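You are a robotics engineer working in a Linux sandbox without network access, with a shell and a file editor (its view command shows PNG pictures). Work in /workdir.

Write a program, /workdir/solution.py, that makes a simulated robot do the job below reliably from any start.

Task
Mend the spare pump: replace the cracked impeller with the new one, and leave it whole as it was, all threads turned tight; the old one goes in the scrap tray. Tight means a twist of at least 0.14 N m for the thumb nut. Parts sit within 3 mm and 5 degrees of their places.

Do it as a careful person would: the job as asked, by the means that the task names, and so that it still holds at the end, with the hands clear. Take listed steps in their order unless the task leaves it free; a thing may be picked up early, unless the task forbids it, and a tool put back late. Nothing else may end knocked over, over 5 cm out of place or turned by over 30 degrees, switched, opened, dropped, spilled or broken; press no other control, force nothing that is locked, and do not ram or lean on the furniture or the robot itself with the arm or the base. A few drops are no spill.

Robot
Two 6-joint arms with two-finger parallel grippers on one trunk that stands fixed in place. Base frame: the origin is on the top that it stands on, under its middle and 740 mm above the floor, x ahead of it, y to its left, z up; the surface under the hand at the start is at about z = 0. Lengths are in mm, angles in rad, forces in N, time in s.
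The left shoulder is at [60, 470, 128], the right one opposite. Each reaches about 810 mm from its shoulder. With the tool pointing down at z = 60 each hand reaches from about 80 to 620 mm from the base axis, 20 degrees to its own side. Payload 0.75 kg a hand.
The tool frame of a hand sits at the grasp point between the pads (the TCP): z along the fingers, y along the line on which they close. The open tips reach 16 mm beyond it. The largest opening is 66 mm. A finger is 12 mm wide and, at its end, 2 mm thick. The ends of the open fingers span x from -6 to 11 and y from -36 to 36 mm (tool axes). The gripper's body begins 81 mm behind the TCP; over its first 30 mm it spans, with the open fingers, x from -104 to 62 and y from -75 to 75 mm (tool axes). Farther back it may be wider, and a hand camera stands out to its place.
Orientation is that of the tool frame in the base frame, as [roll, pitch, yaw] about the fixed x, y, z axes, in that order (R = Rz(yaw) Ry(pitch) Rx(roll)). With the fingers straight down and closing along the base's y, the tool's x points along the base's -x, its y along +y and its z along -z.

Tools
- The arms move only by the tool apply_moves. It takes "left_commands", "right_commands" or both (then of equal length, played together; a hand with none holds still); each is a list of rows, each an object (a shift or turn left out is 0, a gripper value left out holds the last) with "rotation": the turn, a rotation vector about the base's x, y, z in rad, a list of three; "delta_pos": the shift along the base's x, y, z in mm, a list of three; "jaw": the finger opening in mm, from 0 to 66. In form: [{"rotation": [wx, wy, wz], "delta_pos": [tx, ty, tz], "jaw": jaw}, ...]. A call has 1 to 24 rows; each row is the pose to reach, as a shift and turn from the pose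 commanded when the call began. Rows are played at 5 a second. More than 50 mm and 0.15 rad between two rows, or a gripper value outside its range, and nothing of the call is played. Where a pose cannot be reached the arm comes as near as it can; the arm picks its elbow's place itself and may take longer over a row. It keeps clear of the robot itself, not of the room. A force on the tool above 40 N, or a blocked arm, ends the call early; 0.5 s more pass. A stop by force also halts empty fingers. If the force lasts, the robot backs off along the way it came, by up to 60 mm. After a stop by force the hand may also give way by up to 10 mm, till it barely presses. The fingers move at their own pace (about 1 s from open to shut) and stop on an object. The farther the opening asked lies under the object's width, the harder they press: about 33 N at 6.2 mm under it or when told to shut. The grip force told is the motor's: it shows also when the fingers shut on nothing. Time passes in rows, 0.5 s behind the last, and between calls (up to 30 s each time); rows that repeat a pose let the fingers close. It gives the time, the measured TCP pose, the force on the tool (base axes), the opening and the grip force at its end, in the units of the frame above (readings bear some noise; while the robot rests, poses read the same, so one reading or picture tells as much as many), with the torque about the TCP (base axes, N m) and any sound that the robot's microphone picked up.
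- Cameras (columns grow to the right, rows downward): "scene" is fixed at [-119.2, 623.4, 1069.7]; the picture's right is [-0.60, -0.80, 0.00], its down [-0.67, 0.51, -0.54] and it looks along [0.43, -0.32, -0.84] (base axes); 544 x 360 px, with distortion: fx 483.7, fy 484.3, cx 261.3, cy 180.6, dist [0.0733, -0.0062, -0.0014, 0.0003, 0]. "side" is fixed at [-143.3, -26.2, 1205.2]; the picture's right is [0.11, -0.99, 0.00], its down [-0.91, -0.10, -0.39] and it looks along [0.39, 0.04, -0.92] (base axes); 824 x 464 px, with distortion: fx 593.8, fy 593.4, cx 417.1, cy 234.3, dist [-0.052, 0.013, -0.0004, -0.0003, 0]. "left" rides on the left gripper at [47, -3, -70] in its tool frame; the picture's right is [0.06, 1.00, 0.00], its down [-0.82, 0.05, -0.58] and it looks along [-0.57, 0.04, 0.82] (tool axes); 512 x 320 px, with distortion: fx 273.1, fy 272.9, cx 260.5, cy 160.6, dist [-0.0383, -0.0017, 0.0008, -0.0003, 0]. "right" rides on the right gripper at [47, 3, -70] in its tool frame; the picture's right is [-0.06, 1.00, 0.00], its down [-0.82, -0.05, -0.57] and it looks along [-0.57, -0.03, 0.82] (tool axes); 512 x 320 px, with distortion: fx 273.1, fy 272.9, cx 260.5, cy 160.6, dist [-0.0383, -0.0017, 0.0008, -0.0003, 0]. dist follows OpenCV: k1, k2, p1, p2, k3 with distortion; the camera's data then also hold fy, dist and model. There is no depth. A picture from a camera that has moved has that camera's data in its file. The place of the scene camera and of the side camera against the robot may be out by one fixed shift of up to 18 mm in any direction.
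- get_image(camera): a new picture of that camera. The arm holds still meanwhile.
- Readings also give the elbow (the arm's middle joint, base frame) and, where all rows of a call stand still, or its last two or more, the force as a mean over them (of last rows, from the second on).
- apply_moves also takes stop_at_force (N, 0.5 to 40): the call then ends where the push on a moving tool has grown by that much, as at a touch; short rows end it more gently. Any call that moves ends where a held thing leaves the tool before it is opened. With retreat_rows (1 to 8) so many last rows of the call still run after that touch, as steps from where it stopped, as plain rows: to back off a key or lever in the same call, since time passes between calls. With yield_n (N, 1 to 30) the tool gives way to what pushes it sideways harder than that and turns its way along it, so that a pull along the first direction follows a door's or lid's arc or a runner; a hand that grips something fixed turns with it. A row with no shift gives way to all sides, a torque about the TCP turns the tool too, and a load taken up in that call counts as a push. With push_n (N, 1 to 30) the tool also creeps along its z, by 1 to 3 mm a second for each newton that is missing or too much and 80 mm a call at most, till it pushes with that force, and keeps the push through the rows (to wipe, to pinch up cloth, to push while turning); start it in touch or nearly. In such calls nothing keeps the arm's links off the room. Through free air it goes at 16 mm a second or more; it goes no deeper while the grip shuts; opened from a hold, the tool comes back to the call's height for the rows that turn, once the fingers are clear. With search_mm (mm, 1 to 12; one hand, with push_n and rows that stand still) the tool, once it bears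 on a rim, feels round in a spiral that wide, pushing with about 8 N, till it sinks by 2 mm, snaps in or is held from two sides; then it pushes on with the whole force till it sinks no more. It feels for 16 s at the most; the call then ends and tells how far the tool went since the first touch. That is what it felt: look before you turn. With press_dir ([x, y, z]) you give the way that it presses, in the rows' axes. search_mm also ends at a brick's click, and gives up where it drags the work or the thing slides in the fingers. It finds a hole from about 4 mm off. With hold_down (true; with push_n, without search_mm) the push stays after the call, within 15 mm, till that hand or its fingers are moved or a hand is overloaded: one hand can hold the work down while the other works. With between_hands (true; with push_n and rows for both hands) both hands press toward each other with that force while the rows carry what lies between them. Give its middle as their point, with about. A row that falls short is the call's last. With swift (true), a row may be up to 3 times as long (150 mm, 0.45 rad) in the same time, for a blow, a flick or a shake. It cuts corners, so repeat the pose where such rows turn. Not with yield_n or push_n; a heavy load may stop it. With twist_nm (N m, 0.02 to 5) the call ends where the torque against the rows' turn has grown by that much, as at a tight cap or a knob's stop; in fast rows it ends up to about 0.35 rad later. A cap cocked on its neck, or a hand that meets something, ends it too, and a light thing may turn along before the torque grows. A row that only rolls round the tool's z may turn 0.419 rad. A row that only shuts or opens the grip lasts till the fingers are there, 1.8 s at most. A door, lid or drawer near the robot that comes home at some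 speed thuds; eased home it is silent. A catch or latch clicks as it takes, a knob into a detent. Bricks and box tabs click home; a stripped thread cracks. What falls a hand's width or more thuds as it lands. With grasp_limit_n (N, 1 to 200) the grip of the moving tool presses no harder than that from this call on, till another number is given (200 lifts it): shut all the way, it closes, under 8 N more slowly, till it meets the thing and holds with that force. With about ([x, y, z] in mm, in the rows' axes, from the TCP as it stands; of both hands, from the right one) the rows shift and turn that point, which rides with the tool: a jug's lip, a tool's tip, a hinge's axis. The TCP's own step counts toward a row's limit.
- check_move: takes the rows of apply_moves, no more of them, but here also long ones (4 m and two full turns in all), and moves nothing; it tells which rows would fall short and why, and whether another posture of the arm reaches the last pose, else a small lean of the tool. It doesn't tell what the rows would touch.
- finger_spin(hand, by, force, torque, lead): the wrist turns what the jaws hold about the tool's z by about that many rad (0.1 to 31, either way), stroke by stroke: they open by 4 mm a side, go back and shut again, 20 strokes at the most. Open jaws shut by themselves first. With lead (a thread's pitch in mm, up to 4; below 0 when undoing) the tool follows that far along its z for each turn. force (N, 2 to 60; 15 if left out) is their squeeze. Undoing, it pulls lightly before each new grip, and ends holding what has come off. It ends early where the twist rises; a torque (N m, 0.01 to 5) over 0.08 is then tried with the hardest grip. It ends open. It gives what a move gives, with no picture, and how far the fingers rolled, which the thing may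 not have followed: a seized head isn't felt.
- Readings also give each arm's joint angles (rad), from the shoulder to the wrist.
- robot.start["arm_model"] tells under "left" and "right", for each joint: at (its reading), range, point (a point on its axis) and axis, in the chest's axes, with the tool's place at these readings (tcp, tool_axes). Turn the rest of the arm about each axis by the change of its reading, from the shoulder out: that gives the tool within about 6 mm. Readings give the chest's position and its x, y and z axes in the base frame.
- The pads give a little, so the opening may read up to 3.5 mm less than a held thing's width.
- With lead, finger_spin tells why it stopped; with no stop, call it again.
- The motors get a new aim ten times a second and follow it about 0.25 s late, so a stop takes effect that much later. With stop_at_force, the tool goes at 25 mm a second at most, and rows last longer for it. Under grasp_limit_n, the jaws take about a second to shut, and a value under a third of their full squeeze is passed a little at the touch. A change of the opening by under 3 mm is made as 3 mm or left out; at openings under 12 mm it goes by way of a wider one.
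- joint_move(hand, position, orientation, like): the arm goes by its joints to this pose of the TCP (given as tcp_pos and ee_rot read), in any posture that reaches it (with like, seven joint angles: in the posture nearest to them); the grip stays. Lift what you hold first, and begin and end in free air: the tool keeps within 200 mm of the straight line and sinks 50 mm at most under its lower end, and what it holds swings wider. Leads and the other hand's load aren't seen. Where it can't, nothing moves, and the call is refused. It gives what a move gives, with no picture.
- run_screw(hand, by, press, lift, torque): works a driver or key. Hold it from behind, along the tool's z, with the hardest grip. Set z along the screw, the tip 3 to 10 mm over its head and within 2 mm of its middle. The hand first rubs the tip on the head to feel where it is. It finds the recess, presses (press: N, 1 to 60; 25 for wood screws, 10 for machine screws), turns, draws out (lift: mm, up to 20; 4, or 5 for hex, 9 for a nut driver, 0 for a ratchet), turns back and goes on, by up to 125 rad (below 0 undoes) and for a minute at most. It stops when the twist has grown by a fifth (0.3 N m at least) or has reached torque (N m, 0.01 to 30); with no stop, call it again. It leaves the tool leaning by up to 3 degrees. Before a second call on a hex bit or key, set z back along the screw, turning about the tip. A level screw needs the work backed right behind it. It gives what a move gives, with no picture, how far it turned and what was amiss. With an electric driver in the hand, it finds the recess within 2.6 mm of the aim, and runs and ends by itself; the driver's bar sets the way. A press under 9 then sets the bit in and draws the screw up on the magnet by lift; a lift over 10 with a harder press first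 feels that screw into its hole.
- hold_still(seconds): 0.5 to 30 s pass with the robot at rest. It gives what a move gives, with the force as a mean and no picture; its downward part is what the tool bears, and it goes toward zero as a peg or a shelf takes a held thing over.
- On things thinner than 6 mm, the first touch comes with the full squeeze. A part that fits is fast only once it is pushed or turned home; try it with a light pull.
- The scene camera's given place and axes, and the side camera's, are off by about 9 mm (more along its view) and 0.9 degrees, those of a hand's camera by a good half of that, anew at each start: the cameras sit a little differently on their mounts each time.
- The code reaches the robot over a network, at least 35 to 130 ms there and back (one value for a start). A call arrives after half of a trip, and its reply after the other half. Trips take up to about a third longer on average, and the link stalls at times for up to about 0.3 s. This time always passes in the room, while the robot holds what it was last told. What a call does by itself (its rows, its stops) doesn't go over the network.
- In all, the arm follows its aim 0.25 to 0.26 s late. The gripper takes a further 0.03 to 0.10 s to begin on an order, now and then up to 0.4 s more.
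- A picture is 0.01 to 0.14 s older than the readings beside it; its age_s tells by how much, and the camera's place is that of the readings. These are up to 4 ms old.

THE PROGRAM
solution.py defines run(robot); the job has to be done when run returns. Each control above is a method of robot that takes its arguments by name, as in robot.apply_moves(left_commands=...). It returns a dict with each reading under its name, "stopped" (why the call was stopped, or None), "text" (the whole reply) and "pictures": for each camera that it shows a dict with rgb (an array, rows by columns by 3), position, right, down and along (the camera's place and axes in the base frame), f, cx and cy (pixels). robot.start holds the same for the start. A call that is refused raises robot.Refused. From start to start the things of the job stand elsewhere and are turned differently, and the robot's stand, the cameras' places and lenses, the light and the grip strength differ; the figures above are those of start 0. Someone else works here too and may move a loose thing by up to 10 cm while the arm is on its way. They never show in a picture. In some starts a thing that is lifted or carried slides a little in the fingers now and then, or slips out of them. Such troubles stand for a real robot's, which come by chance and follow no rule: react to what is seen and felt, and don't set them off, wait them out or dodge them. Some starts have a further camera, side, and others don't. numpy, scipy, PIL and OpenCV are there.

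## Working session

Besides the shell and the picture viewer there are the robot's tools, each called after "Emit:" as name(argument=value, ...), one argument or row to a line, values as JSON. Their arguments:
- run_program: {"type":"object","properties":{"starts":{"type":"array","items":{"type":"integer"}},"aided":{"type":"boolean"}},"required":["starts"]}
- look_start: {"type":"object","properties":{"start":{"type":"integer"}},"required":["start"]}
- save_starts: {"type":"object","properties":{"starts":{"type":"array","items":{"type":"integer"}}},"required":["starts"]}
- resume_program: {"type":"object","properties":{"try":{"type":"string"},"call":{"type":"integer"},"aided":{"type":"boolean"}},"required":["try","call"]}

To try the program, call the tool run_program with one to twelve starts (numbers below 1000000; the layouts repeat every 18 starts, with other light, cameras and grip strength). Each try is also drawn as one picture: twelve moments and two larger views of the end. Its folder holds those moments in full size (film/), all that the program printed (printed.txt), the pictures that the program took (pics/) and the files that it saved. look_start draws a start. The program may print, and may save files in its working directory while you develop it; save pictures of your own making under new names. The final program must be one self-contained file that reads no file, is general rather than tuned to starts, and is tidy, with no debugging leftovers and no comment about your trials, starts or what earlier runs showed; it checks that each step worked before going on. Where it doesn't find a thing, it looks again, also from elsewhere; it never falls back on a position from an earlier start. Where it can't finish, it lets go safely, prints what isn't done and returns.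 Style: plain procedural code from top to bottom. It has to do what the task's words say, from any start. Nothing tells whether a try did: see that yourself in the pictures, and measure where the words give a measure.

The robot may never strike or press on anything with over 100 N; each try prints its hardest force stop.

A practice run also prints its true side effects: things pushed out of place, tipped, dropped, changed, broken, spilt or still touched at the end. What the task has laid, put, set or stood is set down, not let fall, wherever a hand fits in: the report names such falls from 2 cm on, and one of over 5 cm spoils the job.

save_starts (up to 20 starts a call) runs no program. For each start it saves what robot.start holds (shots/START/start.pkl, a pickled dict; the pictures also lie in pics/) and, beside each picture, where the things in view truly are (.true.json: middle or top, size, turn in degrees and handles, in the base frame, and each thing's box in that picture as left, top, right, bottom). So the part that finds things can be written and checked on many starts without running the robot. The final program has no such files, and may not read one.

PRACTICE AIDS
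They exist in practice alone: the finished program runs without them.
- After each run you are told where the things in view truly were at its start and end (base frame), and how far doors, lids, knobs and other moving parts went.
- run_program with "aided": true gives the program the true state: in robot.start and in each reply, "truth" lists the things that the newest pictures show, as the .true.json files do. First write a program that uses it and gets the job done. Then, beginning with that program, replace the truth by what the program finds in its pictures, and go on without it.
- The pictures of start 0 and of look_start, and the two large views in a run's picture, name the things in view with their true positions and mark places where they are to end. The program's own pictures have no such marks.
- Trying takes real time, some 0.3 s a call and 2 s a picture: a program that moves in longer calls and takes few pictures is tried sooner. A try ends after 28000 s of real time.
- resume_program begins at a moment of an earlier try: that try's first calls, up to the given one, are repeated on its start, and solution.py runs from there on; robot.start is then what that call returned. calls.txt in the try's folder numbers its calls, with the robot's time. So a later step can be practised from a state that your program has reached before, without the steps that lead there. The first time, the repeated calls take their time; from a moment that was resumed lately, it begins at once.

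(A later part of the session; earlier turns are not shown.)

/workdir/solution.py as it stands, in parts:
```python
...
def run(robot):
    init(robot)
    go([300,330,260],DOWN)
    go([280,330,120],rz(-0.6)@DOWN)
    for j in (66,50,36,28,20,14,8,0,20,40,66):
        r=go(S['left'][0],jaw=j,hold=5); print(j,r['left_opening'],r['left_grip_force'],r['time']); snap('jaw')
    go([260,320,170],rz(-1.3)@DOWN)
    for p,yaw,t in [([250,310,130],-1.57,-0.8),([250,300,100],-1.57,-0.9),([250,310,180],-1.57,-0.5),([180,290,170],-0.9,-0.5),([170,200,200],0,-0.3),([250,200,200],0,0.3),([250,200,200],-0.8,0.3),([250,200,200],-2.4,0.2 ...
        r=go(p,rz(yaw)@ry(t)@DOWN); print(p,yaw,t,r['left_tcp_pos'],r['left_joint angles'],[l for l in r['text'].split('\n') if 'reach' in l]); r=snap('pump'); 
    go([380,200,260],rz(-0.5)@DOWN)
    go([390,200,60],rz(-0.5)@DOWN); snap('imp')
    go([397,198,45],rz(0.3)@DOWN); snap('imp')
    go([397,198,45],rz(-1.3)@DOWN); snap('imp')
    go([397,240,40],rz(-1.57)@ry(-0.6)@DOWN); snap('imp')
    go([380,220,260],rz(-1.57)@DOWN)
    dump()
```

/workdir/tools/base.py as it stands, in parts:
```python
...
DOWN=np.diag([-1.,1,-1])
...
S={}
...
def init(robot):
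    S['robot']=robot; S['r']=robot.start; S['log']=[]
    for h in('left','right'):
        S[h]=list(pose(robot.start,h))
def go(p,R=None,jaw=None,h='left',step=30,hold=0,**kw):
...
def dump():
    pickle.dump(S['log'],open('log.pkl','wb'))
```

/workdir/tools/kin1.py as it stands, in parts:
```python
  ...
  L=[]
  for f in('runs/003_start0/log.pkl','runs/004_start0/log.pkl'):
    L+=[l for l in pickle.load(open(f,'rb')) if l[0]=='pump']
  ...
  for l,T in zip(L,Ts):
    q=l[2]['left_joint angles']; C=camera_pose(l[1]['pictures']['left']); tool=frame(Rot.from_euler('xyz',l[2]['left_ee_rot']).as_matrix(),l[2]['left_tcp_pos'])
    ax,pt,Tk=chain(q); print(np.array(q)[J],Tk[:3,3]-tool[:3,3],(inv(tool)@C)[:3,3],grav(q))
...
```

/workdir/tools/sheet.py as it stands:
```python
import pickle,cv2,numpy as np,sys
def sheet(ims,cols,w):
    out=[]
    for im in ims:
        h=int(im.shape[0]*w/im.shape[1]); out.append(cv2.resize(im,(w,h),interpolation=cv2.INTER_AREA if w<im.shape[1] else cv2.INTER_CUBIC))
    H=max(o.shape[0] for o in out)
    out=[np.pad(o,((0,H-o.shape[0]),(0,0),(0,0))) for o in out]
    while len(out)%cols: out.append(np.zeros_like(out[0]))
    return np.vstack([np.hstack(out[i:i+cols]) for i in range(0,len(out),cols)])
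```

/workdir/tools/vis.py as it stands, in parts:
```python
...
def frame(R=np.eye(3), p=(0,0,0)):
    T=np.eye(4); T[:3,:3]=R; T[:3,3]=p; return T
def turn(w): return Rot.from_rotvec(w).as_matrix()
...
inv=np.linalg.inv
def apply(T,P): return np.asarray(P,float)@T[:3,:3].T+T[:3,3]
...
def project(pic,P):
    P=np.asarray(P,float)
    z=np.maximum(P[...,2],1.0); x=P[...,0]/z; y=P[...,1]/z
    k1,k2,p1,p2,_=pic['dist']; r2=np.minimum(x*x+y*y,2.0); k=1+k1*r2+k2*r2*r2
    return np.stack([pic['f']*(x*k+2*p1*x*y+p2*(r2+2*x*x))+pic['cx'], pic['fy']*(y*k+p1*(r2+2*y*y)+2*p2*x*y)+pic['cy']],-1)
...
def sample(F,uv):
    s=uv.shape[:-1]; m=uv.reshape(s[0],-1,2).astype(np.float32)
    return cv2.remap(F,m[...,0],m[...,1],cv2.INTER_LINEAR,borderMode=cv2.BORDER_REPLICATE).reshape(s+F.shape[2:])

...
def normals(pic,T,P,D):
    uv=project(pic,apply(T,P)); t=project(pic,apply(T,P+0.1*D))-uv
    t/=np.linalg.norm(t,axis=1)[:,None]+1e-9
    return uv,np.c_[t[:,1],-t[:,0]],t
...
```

View /workdir/view/a.png

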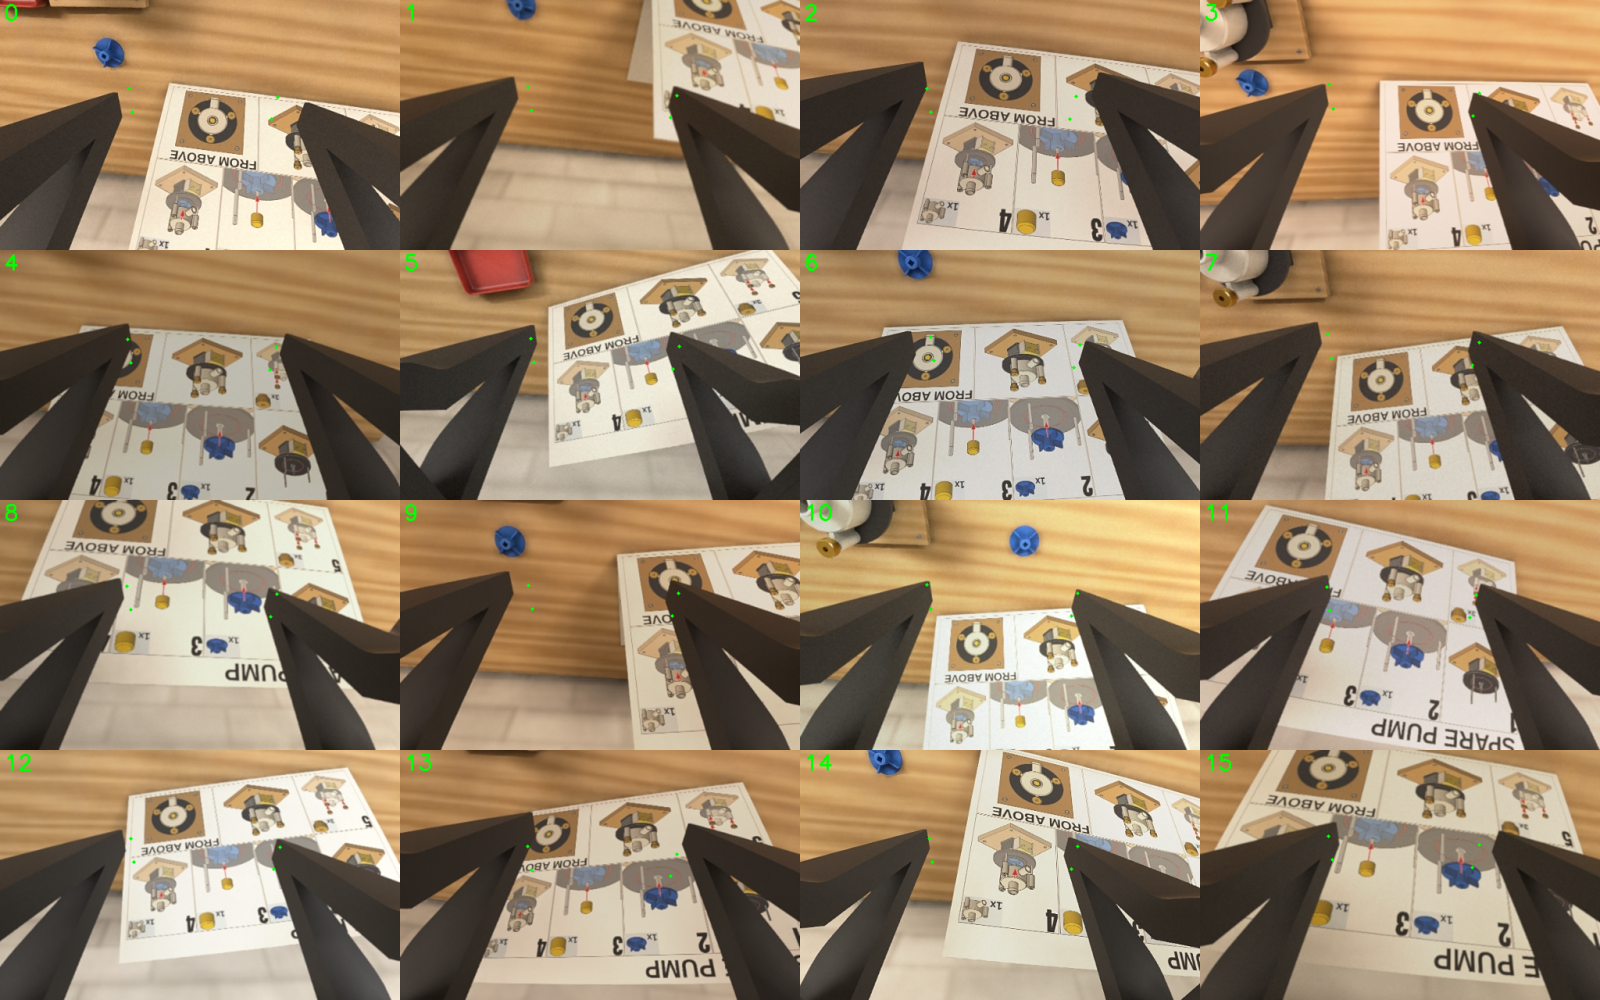

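```bash
cd /workdir; export OMP_NUM_THREADS=1; cat > tools/fing1.py <<'E'
import sys,pickle; sys.path.insert(0,'tools')
from vis import *
from sheet import sheet
from scipy.optimize import least_squares
X0=frame(Rot.from_matrix(np.array([[0.06,1,0],[-.82,.05,-.58],[-.57,.035,.82]]).T).as_matrix(),[47.3,-3,-69.2])
print(X0)
L=[l for l in pickle.load(open('runs/004_start0/log.pkl','rb')) if l[0]=='jaw']
V=[(0,l[1]['pictures']['left'],l[2]['left_opening']) for l in L if l[2]['left_opening']>5]
for i in range(18):
    s=pickle.load(open(f'shots/{i}/start.pkl','rb')); V.append((i,s['pictures']['left'],s['left_opening']))
G=dict(ax=6,ay=2,az=16,a2x=14,a2y=13,bx=6,by=0,cx=-6,cy=0,cz=16,c2x=-10,c2y=1.5)
def pts(G,w):
    out=[]
    for s in(-1,1):
        f=lambda x,y,z:np.array([x,s*(w/2+y),z])
        A,A2,B,C,C2=f(G['ax'],G['ay'],G['az']),f(G['a2x'],G['a2y'],-15),f(G['bx'],G['by'],G['az']),f(G['cx'],G['cy'],G['cz']),f(G['c2x'],G['c2y'],-15)
        for a,b,n in((A2,A,24),(B,C,8),(C,C2,24)):
            t=np.linspace(0.08,0.92,n)[:,None]; out.append(np.c_[a+(b-a)*t,np.tile(s*(b-a)/np.linalg.norm(b-a),(n,1))])
    o=np.vstack(out); return o[:,:3],o[:,3:]
def dark(pic): return np.log(cv2.GaussianBlur(pic['rgb'].astype(np.float32),(0,0),0.6)[...,0]+25)
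mount={i:np.zeros(6) for i in range(18)}; mount[0]=np.array([0,.3,.24,-2.7,-6.5,16.5])
def X(m): return X0@frame(turn(np.radians(m[:3])),m[3:])
def score(pic,w,m,F):
    P,D=pts(G,w); uv,n,t=normals(pic,inv(X(m)),P,D)
    return np.clip(sample(F,uv[:,None]+n[:,None]*np.array([2,-2])[None,:,None])@[1,-1],-.5,.5).mean()
def search(v):
    i,pic,w=v; F=cv2.GaussianBlur(dark(pic),(0,0),1.5); best=max(((score(pic,w,m,F),tuple(m)) for m in (np.array([0,0,0,a,b,c]) for a in np.arange(-9,9.1,1.5) for b in np.arange(-9,9.1,1.5) for c in np.arange(-21,22,3.))))
    return best
def observe(v,reach):
    i,pic,w=v; P,D=pts(G,w); uv,n,t=normals(pic,inv(X(mount[i])),P,D)
    s=np.arange(-reach-1,reach+1.01,.25); pr=sample(pic['rgb'][...,0].astype(np.float32),uv[:,None]+n[:,None]*s[None,:,None]); g=pr[:,8:]-pr[:,:-8]
    k=g.argmax(1); ok=(g.max(1)>20)&(uv[:,0]>4)&(uv[:,0]<508)&(uv[:,1]<316)
    return ok,uv+n*s[4:-4][k][:,None],n
def solve(V,reach,keys):
    obs=[observe(v,reach) for v in V]; ids=sorted({v[0] for v in V})
    def res(x):
        g={**G,**dict(zip(keys,x))}; ms=x[len(keys):].reshape(-1,6); out=[(ms/[.3,.3,.3,4,4,10]).ravel()*0.5]
        if len(ids)==1: out=[(ms[0]-[0,.3,.24,-2.7,-6.5,16.5])*5]
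        for (i,pic,w),(ok,q,n) in zip(V,obs):
            out.append(((project(pic,apply(inv(X(ms[ids.index(i)])),pts(g,w)[0]))-q)*n).sum(1)[ok])
        return np.concatenate(out)
    s=least_squares(res,np.r_[[G[k] for k in keys],np.ravel([mount[i] for i in ids])],loss='cauchy',f_scale=reach/4,max_nfev=15)
    G.update(zip(keys,s.x))
    for i,m in zip(ids,s.x[len(keys):].reshape(-1,6)): mount[i]=m
    print(reach,np.median(abs(s.fun)).round(2),{k:round(float(v),2) for k,v in G.items()})
print(score(V[0][1],66,mount[0],dark(V[0][1])))
for r in(25,15,8,4,3): solve(V[:10],r,list(G))
print(mount[0])
for v in V[11:]:
    b=search(v); mount[v[0]]=np.array(b[1])
for r in(6,3,2): solve(V,r,list(G))
print(np.array(list(mount.values()))); print(np.mean(list(mount.values()),0))
ims=[]
for i,pic,w in [V[k] for k in(0,4,15,23)]:
    im=cv2.resize(pic['rgb'][:,:,::-1],None,fx=2,fy=2,interpolation=cv2.INTER_CUBIC)
    for u in project(pic,apply(inv(X(mount[i])),pts(G,w)[0])): cv2.circle(im,tuple(np.round(((u+0.5)*2-0.5)*16).astype(int)),20,(0,255,0),-1,cv2.LINE_AA,4)
    ims.append(im)
cv2.imwrite('view/a.png',sheet(ims,2,800))
E
time python3 tools/fing1.py
```

```text
[[  0.06  -0.82  -0.57  47.3 ]
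 [  1.     0.05   0.03  -3.  ]
 [ -0.    -0.57   0.82 -69.2 ]
 [  0.     0.     0.     1.  ]]
-0.05799467648778643
25 4.97 {'ax': 18.61, 'ay': -30.6, 'az': 26.84, 'a2x': 16.3, 'a2y': 30.38, 'bx': 6.41, 'by': -4.01, 'cx': 20.26, 'cy': 1.55, 'cz': 50.89, 'c2x': -56.15, 'c2y': 14.46}
15 5.1 {'ax': 10.29, 'ay': -18.21, 'az': 29.53, 'a2x': -1.28, 'a2y': 69.13, 'bx': 6.41, 'by': -4.01, 'cx': -4.37, 'cy': 11.16, 'cz': 70.45, 'c2x': -64.07, 'c2y': 12.31}
8 3.01 {'ax': 21.11, 'ay': -24.08, 'az': 7.01, 'a2x': -21.13, 'a2y': 125.61, 'bx': 6.41, 'by': -4.01, 'cx': 89.11, 'cy': 18.75, 'cz': 267.43, 'c2x': -35.94, 'c2y': 5.58}
4 0.63 {'ax': 16.63, 'ay': -23.58, 'az': 14.93, 'a2x': -20.85, 'a2y': 126.98, 'bx': 6.41, 'by': -4.01, 'cx': 90.64, 'cy': 14.77, 'cz': 267.0, 'c2x': -32.84, 'c2y': 5.76}
3 0.28 {'ax': 15.12, 'ay': -22.52, 'az': 21.96, 'a2x': -24.44, 'a2y': 127.2, 'bx': 6.41, 'by': -4.01, 'cx': 87.17, 'cy': 15.32, 'cz': 268.47, 'c2x': -34.98, 'c2y': 6.7}
[ 0.01 -2.82 -1.15 -2.7  -6.5  16.49]
6 1.02 {'ax': 15.37, 'ay': -22.37, 'az': 21.47, 'a2x': -25.46, 'a2y': 126.83, 'bx': 5.97, 'by': -4.18, 'cx': 87.03, 'cy': 16.34, 'cz': 268.62, 'c2x': -36.48, 'c2y': 6.84}
3 0.81 {'ax': 15.32, 'ay': -22.38, 'az': 21.43, 'a2x': -25.59, 'a2y': 126.79, 'bx': 5.99, 'by': -3.95, 'cx': 87.14, 'cy': 16.66, 'cz': 268.57, 'c2x': -36.53, 'c2y': 6.47}
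2 0.53 {'ax': 14.92, 'ay': -22.44, 'az': 21.35, 'a2x': -24.87, 'a2y': 127.15, 'bx': 5.7, 'by': -3.92, 'cx': 87.15, 'cy': 16.83, 'cz': 268.58, 'c2x': -36.71, 'c2y': 6.36}
[[ -0.04  -3.42  -1.09  -0.93  -4.78  11.65]
 [ -0.03  -0.05  -0.47   8.1   -9.06  -6.14]
 [ -0.05  -0.12  -0.7   -6.47  -3.07 -17.11]
 [ -0.02   0.15   1.62   2.15  -3.31  20.66]
 [ -0.01  -0.02  -0.14   7.49  -8.11 -17.79]
 [ -0.01   0.01   0.15   4.28  -7.   -20.92]
 [  0.1    0.13   0.08  -0.12  -6.01  -2.26]
 [ -0.01   0.06   1.85  -1.28  -7.08 -20.89]
 [  0.01   0.11   0.98   6.64 -10.58 -19.28]
 [  0.25   0.06   0.08  -1.99  -9.53 -19.1 ]
 [  0.01   0.    -0.04   1.69  -8.85  -8.01]
 [ -0.02   0.08   0.29   0.91  -4.84 -10.04]
 [  0.03  -0.58   0.11  -7.21  -6.66   3.44]
 [  0.     0.03  -0.08  -5.18  -5.28 -18.23]
 [ -0.04  -0.03   1.02  -7.53  -8.22 -16.21]
 [  0.04  -0.36  -0.28   3.83  -6.26 -19.87]
 [  0.02   0.03  -0.01  -9.28  -9.6   18.06]
 [ -1.09  -0.15  -0.65  -0.29  -9.97 -21.19]]
[-0.05 -0.23  0.15 -0.29 -7.12 -9.07]
real	0m25.013s
user	0m24.931s
sys	0m0.080s
```

View /workdir/view/a.png

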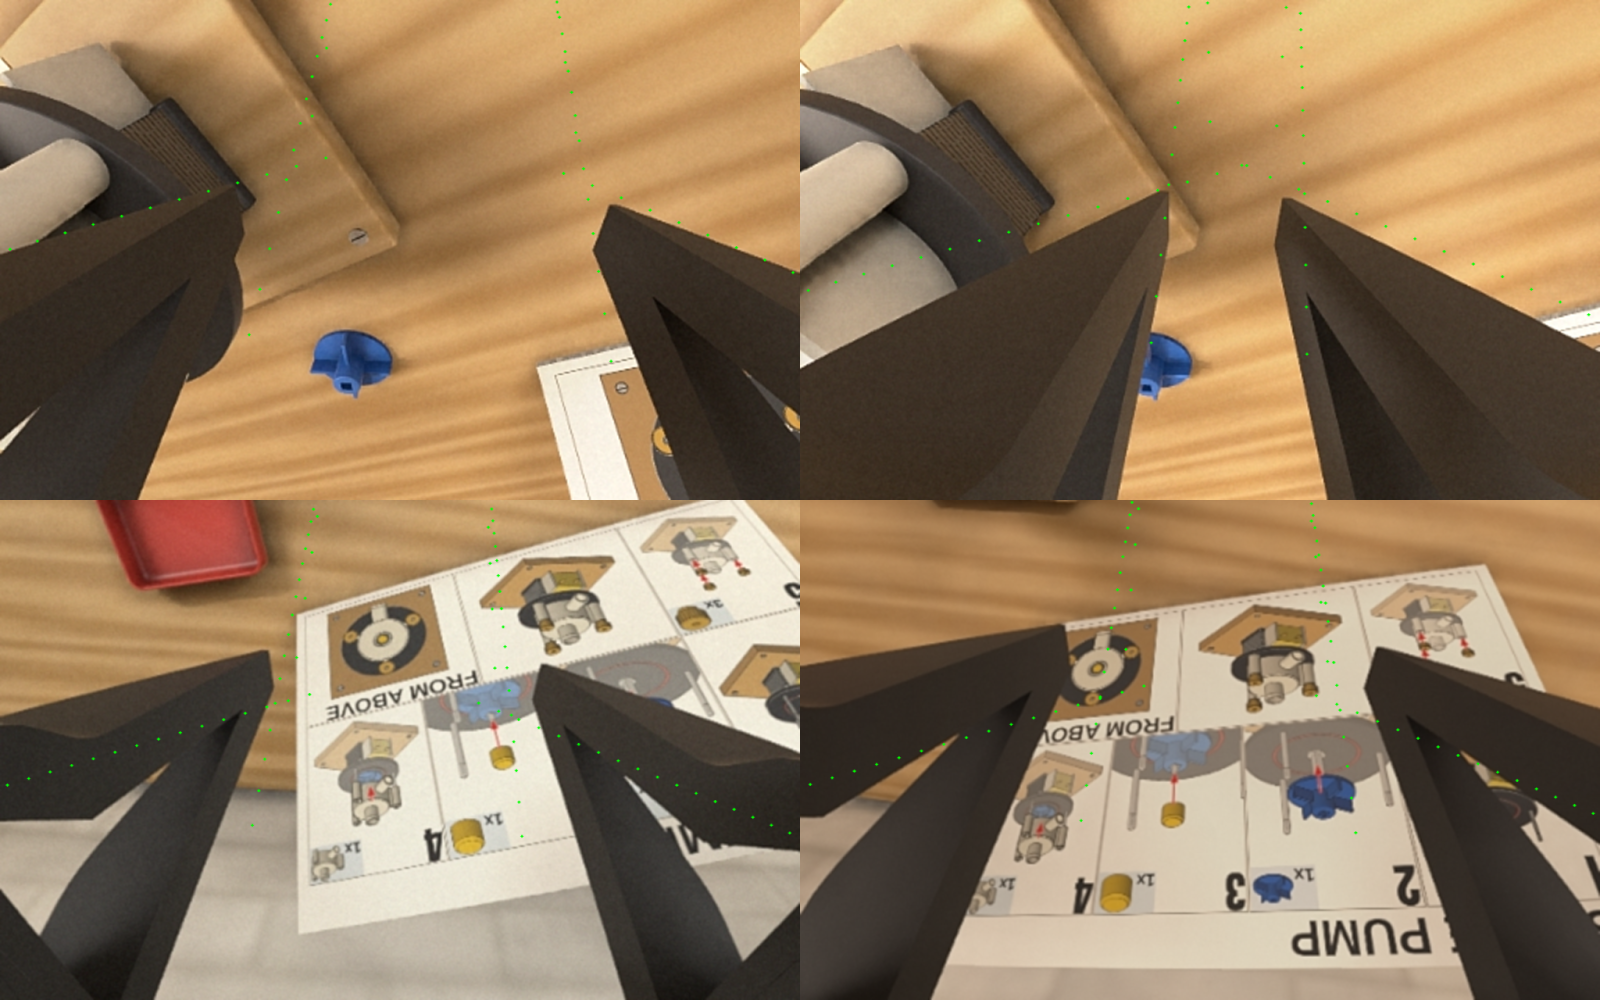

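```bash
cd /workdir; export OMP_NUM_THREADS=1; sed -i 's/np.tile(s\*(b-a)/np.tile(-s*(b-a)/; s/for r in(25,15,8,4,3)/for r in(15,10,8,4,3)/' tools/fing1.py; time python3 tools/fing1.py
```

```text
[[  0.06  -0.82  -0.57  47.3 ]
 [  1.     0.05   0.03  -3.  ]
 [ -0.    -0.57   0.82 -69.2 ]
 [  0.     0.     0.     1.  ]]
0.05799467648778643
15 0.26 {'ax': 7.96, 'ay': 1.8, 'az': 16.28, 'a2x': 15.0, 'a2y': 14.16, 'bx': -0.92, 'by': -0.05, 'cx': -2.29, 'cy': 0.19, 'cz': 12.61, 'c2x': -11.46, 'c2y': 2.78}
10 0.2 {'ax': 0.49, 'ay': -13.76, 'az': 52.4, 'a2x': 14.79, 'a2y': 14.58, 'bx': 14.8, 'by': -2.77, 'cx': -1.06, 'cy': -0.13, 'cz': 15.73, 'c2x': -11.68, 'c2y': 2.87}
8 0.23 {'ax': 12.59, 'ay': 7.14, 'az': -1.39, 'a2x': 14.86, 'a2y': 14.51, 'bx': 22.33, 'by': 0.84, 'cx': -4.71, 'cy': 0.89, 'cz': 4.66, 'c2x': -11.73, 'c2y': 2.9}
4 0.21 {'ax': 11.82, 'ay': 8.86, 'az': -1.25, 'a2x': 14.7, 'a2y': 14.73, 'bx': 12.49, 'by': -0.08, 'cx': -4.29, 'cy': 0.78, 'cz': 6.81, 'c2x': -11.54, 'c2y': 2.81}
3 0.18 {'ax': 10.73, 'ay': 6.21, 'az': 4.47, 'a2x': 14.75, 'a2y': 14.58, 'bx': 18.44, 'by': -0.91, 'cx': -4.03, 'cy': 0.7, 'cz': 7.07, 'c2x': -11.69, 'c2y': 2.87}
[ 0.01  0.15  0.21 -2.87 -6.5  16.5 ]
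6 0.2 {'ax': 7.73, 'ay': -5.17, 'az': 32.02, 'a2x': 17.08, 'a2y': 15.53, 'bx': -94.02, 'by': 6.15, 'cx': -1.15, 'cy': 0.48, 'cz': 9.98, 'c2x': -10.53, 'c2y': 3.12}
3 0.2 {'ax': 9.9, 'ay': -1.41, 'az': 23.39, 'a2x': 17.67, 'a2y': 14.88, 'bx': -77.38, 'by': 3.49, 'cx': -0.46, 'cy': 0.57, 'cz': 8.55, 'c2x': -9.02, 'c2y': 2.92}
2 0.18 {'ax': -5.11, 'ay': -38.17, 'az': 103.38, 'a2x': 17.54, 'a2y': 15.45, 'bx': -497.92, 'by': 21.28, 'cx': -0.21, 'cy': 0.49, 'cz': 9.12, 'c2x': -9.15, 'c2y': 2.97}
[[  0.23   0.51   0.37  -3.1   -9.11  15.34]
 [  0.23   0.17  -0.02   4.25  -0.68   2.27]
 [  0.04  -0.09   0.22  -1.59   3.76   7.95]
 [  0.31   0.78   0.05   1.01  -2.25  -4.59]
 [ -0.    -0.11  -0.21  -0.74   0.48   0.67]
 [ -0.34   0.01   0.47   1.     2.81 -12.88]
 [  0.1    0.29   0.09   1.97  -4.1    9.51]
 [  0.15  -0.05   0.07   4.04   1.9   -0.33]
 [ -0.02   0.5   -0.38   3.64  -0.45  -4.75]
 [ -0.19   0.06   0.16   5.93   0.84   3.24]
 [  0.25   0.03   0.03   0.79  -0.76  -5.29]
 [  0.25  -0.01   0.2    0.27   1.05  -1.64]
 [ -0.08   0.62   0.12   1.07  -1.81  -0.69]
 [ -0.22  -0.14  -0.51  -1.87   4.96   0.08]
 [ -0.42   0.13   0.02   3.14  -0.3   -9.36]
 [ -0.31   0.25   0.54  -5.88   0.09   3.96]
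 [ -0.1    0.13  -0.09   2.02  -3.33 -11.01]
 [ -0.29   0.61  -0.26  -2.37   2.32   6.08]]
[-0.02  0.2   0.05  0.76 -0.25 -0.08]
real	0m29.873s
user	0m29.709s
sys	0m0.130s
```

View /workdir/view/a.png

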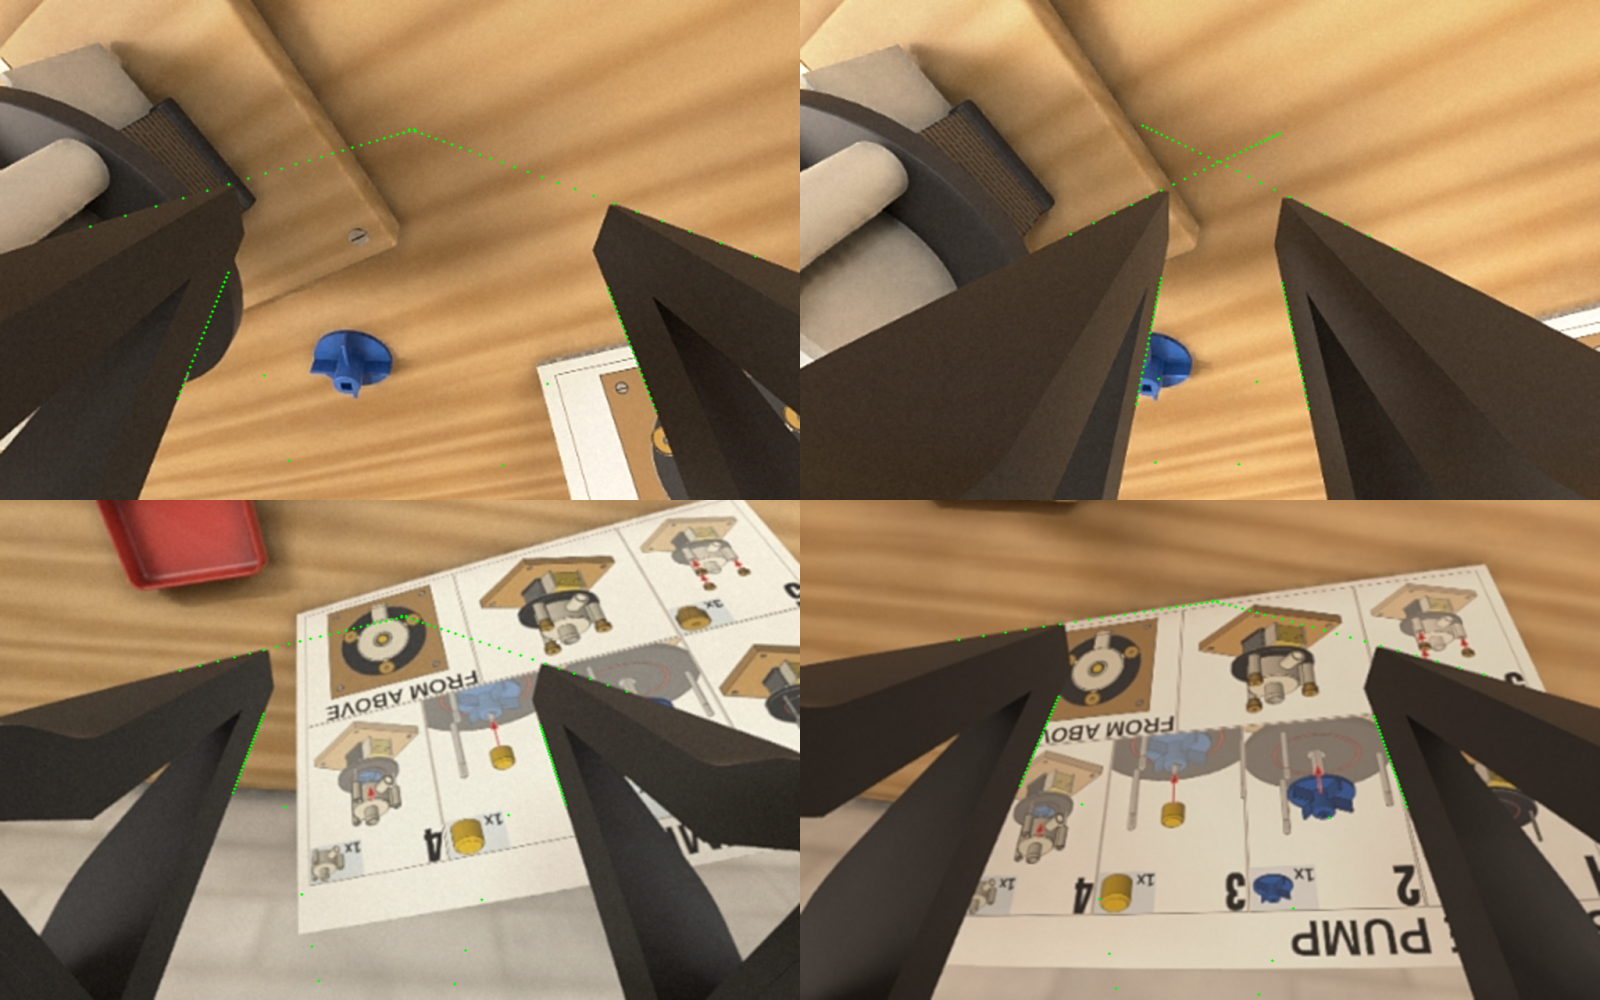

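```bash
cd /workdir; export OMP_NUM_THREADS=1; python3 - <<'E'
s=open('tools/fing1.py').read()
s=s.replace("G=dict(ax=6,ay=2,az=16,a2x=14,a2y=13,bx=6,by=0,cx=-6,cy=0,cz=16,c2x=-10,c2y=1.5)","G=dict(ax=7.5,ay=1.8,a2x=15,a2y=14,by=0,cx=-2,cy=0,c2x=-11,c2y=2.8)")
s=s.replace("G['az']","16").replace("G['cz']","16").replace("G['bx']","G['ax']")
s=s.replace("for a,b,n in((A2,A,24),(B,C,8),(C,C2,24)):","for a,b,n in((A2,A,24),(B,C,8),(C,C2,24),(A*.7+B*.3,A*.3+B*.7,2)):")
s=s.replace("if len(ids)==1: out=[(ms[0]-[0,.3,.24,-2.7,-6.5,16.5])*5]","if len(ids)==1: out=[(ms[0,:3]-[0,.3,.24])*5,(X(ms[0])-X(np.array([0,.3,.24,-2.7,-6.5,16.5])))[:3,3]*[5,.5,.5]]\n        else: out+=[(X(ms[0])-X(np.array([0,.3,.24,-2.7,-6.5,16.5])))[:1,3]*5,(ms[0,:3]-[0,.3,.24])*5]")
s=s.replace("for r in(15,10,8,4,3)","for r in(12,6,4,3,2)")
open('tools/fing1.py','w').write(s)
E
time python3 tools/fing1.py
```

```text
[[  0.06  -0.82  -0.57  47.3 ]
 [  1.     0.05   0.03  -3.  ]
 [ -0.    -0.57   0.82 -69.2 ]
 [  0.     0.     0.     1.  ]]
0.19637175264029666
12 0.21 {'ax': 8.63, 'ay': 1.67, 'a2x': 15.37, 'a2y': 14.44, 'by': -0.0, 'cx': -1.27, 'cy': -0.05, 'c2x': -11.8, 'c2y': 2.95}
6 0.2 {'ax': 8.79, 'ay': 1.58, 'a2x': 15.01, 'a2y': 15.31, 'by': -0.02, 'cx': -1.11, 'cy': -0.1, 'c2x': -12.0, 'c2y': 2.96}
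4 0.24 {'ax': 8.78, 'ay': 1.6, 'a2x': 14.98, 'a2y': 15.4, 'by': -0.02, 'cx': -1.08, 'cy': -0.11, 'c2x': -11.99, 'c2y': 2.94}
3 0.24 {'ax': 8.79, 'ay': 1.6, 'a2x': 14.94, 'a2y': 15.47, 'by': -0.03, 'cx': -1.08, 'cy': -0.11, 'c2x': -12.02, 'c2y': 2.96}
2 0.24 {'ax': 8.79, 'ay': 1.58, 'a2x': 14.91, 'a2y': 15.52, 'by': -0.02, 'cx': -1.08, 'cy': -0.12, 'c2x': -12.08, 'c2y': 2.98}
[ 0.01  0.32  0.23 -3.04 -7.33 17.65]
6 0.2 {'ax': 8.96, 'ay': 1.62, 'a2x': 15.08, 'a2y': 15.4, 'by': -0.01, 'cx': -0.87, 'cy': -0.11, 'c2x': -12.06, 'c2y': 2.98}
3 0.21 {'ax': 9.04, 'ay': 1.57, 'a2x': 15.1, 'a2y': 15.4, 'by': -0.02, 'cx': -0.83, 'cy': -0.11, 'c2x': -12.0, 'c2y': 2.98}
2 0.23 {'ax': 9.07, 'ay': 1.58, 'a2x': 15.12, 'a2y': 15.38, 'by': -0.02, 'cx': -0.79, 'cy': -0.11, 'c2x': -12.01, 'c2y': 2.99}
[[  0.25   0.33   0.24  -3.04  -7.26  17.53]
 [  0.2    0.29  -0.03   3.87   0.97   4.53]
 [  0.03   0.21   0.15  -2.88   4.52  12.6 ]
 [  0.25   0.7    0.03   0.98  -0.56  -2.36]
 [ -0.12   0.06  -0.24  -1.18   1.99   3.05]
 [ -0.34  -0.03   0.47   0.89   4.7  -10.71]
 [  0.07   0.24   0.06   1.89  -2.42  11.77]
 [  0.02  -0.11   0.07   3.97   3.38   1.98]
 [ -0.09   0.94  -0.33   2.71   1.2   -2.54]
 [ -0.27   0.08   0.21   5.75   2.48   5.49]
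 [  0.17  -0.07   0.01   0.76   0.95  -3.16]
 [  0.28  -0.01   0.14   0.1    2.84   0.51]
 [  0.04   0.29   0.08   1.46   0.19   1.37]
 [ -0.24   0.06  -0.6   -2.4    6.53   2.5 ]
 [ -0.47   0.37   0.01   2.52   1.39  -7.1 ]
 [ -0.38   0.28   0.54  -6.05   1.7    6.25]
 [ -0.09   0.1   -0.21   1.86  -1.68  -8.55]
 [ -0.26  -0.54  -0.02   0.95   2.24  13.66]]
[-0.05  0.18  0.03  0.67  1.29  2.6 ]
real	0m27.744s
user	0m27.628s
sys	0m0.092s
```

View /workdir/view/a.png

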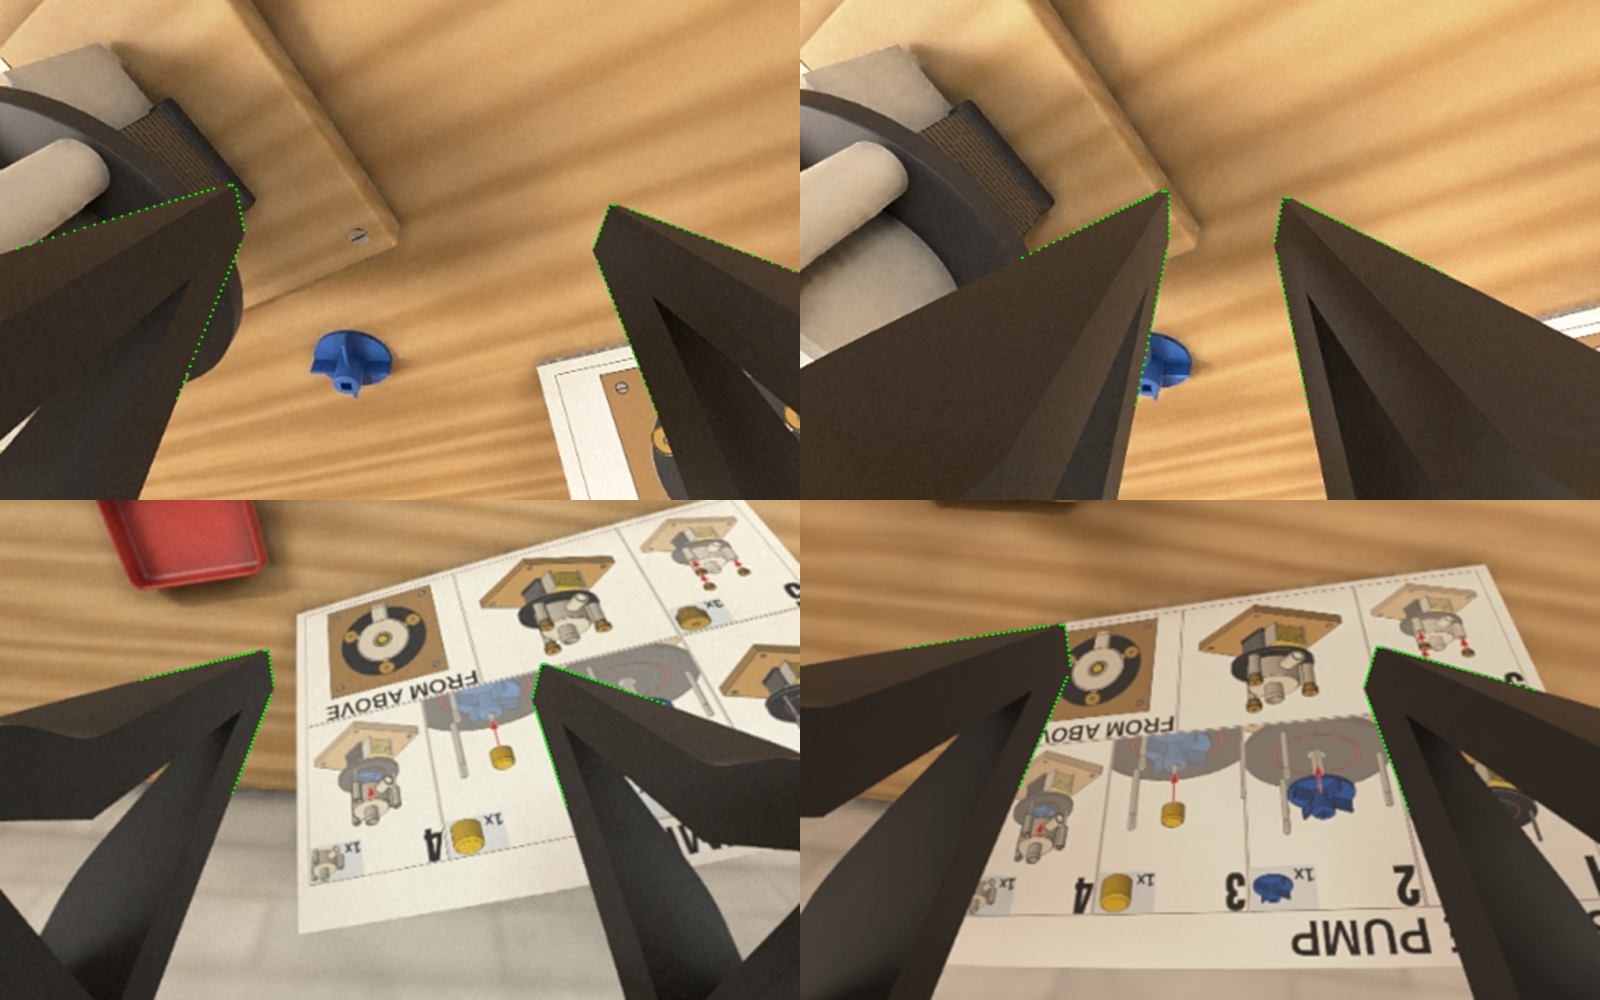

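```bash
cd /workdir; cat tools/base.py > solution.py; cat >> solution.py <<'E'
def run(robot):
    init(robot)
    rng=np.random.default_rng(0)
    out=[]
    def rec(r): out.append((S['left'][0].copy(),S['left'][1].copy(),{k:v for k,v in r.items() if k.startswith('left') or k=='time'}))
    rec(robot.start)
    for c in([250,200,230],[200,300,200],[330,100,100]):
        c=np.array(c,float)
        go([c[0],c[1],260],DOWN)
        rec(go(c,DOWN))
        for k in range(24):
            s=8 if k<12 else 3
            rec(go(c+rng.normal(size=3)*s,Rot.from_rotvec(rng.normal(size=3)*s*0.005).as_matrix()@DOWN))
            if k%6==0: rec(robot.hold_still(seconds=2))
        for k in range(8): rec(go(S['left'][0]+[0,0,-2]))
        for k in range(8): rec(go(S['left'][0]+[0,0,2]))
        go([c[0],c[1],260],DOWN)
    pickle.dump((out,robot.start['arm_model']),open('log.pkl','wb'))
E
```

```text
(no output)
```

Emit:
run_program(
  starts=[0,3],
)

```text
start 0: the program ran to its end; ended at 142 s after 141 calls; force stops 0; side effects: none; picture: runs/005_start0/film.png
truly, at the start (base frame, mm): new impeller middle [397.0, 198.0, 11.0], turned -115.0 degrees; pump housing middle [245.0, 200.0, 117.0], turned -90.0 degrees; thumb nut middle [298.0, 200.0, 132.0], turned -90.0 degrees; thumb nut middle [230.0, 244.0, 132.0], turned -90.0 degrees; thumb nut middle [230.0, 156.0, 132.0], turned -90.0 degrees; scrap top [259.0, 66.0, 4.0], turned 178.0 degrees; leaflet middle [554.0, 503.0, 133.0], turned -94.0 degrees; scrap tray middle [259.0, 66.0, 14.0], turned 178.0 degrees
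truly, at the end (base frame, mm): new impeller middle [397.0, 198.0, 11.0], turned -115.0 degrees; pump housing middle [245.0, 200.0, 117.0], turned -90.0 degrees; thumb nut middle [298.0, 200.0, 132.0], turned -90.0 degrees; thumb nut middle [230.0, 244.0, 132.0], turned -90.0 degrees; thumb nut middle [230.0, 156.0, 132.0], turned -90.0 degrees; scrap top [259.0, 66.0, 4.0], turned 178.0 degrees; scrap tray middle [259.0, 66.0, 14.0], turned 178.0 degrees

start 3: the program ran to its end; ended at 137 s after 141 calls; force stops 0; side effects: none; picture: runs/005_start3/film.png
truly, at the start (base frame, mm): new impeller middle [369.0, 162.0, 11.0], turned -120.0 degrees; pump housing middle [245.0, 200.0, 117.0], turned -90.0 degrees; thumb nut middle [298.0, 200.0, 132.0], turned -90.0 degrees; thumb nut middle [230.0, 244.0, 132.0], turned -90.0 degrees; thumb nut middle [230.0, 156.0, 132.0], turned -90.0 degrees; scrap top [235.0, -20.0, 4.0], turned -90.0 degrees; leaflet middle [471.0, 595.0, 133.0], turned -92.0 degrees
truly, at the end (base frame, mm): new impeller middle [369.0, 162.0, 11.0], turned -120.0 degrees; pump housing middle [245.0, 200.0, 117.0], turned -90.0 degrees; thumb nut middle [298.0, 200.0, 132.0], turned -90.0 degrees; thumb nut middle [230.0, 244.0, 132.0], turned -90.0 degrees; thumb nut middle [230.0, 156.0, 132.0], turned -90.0 degrees; scrap top [235.0, -20.0, 4.0], turned -90.0 degrees; scrap tray middle [235.0, -20.0, 14.0], turned -90.0 degrees
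```

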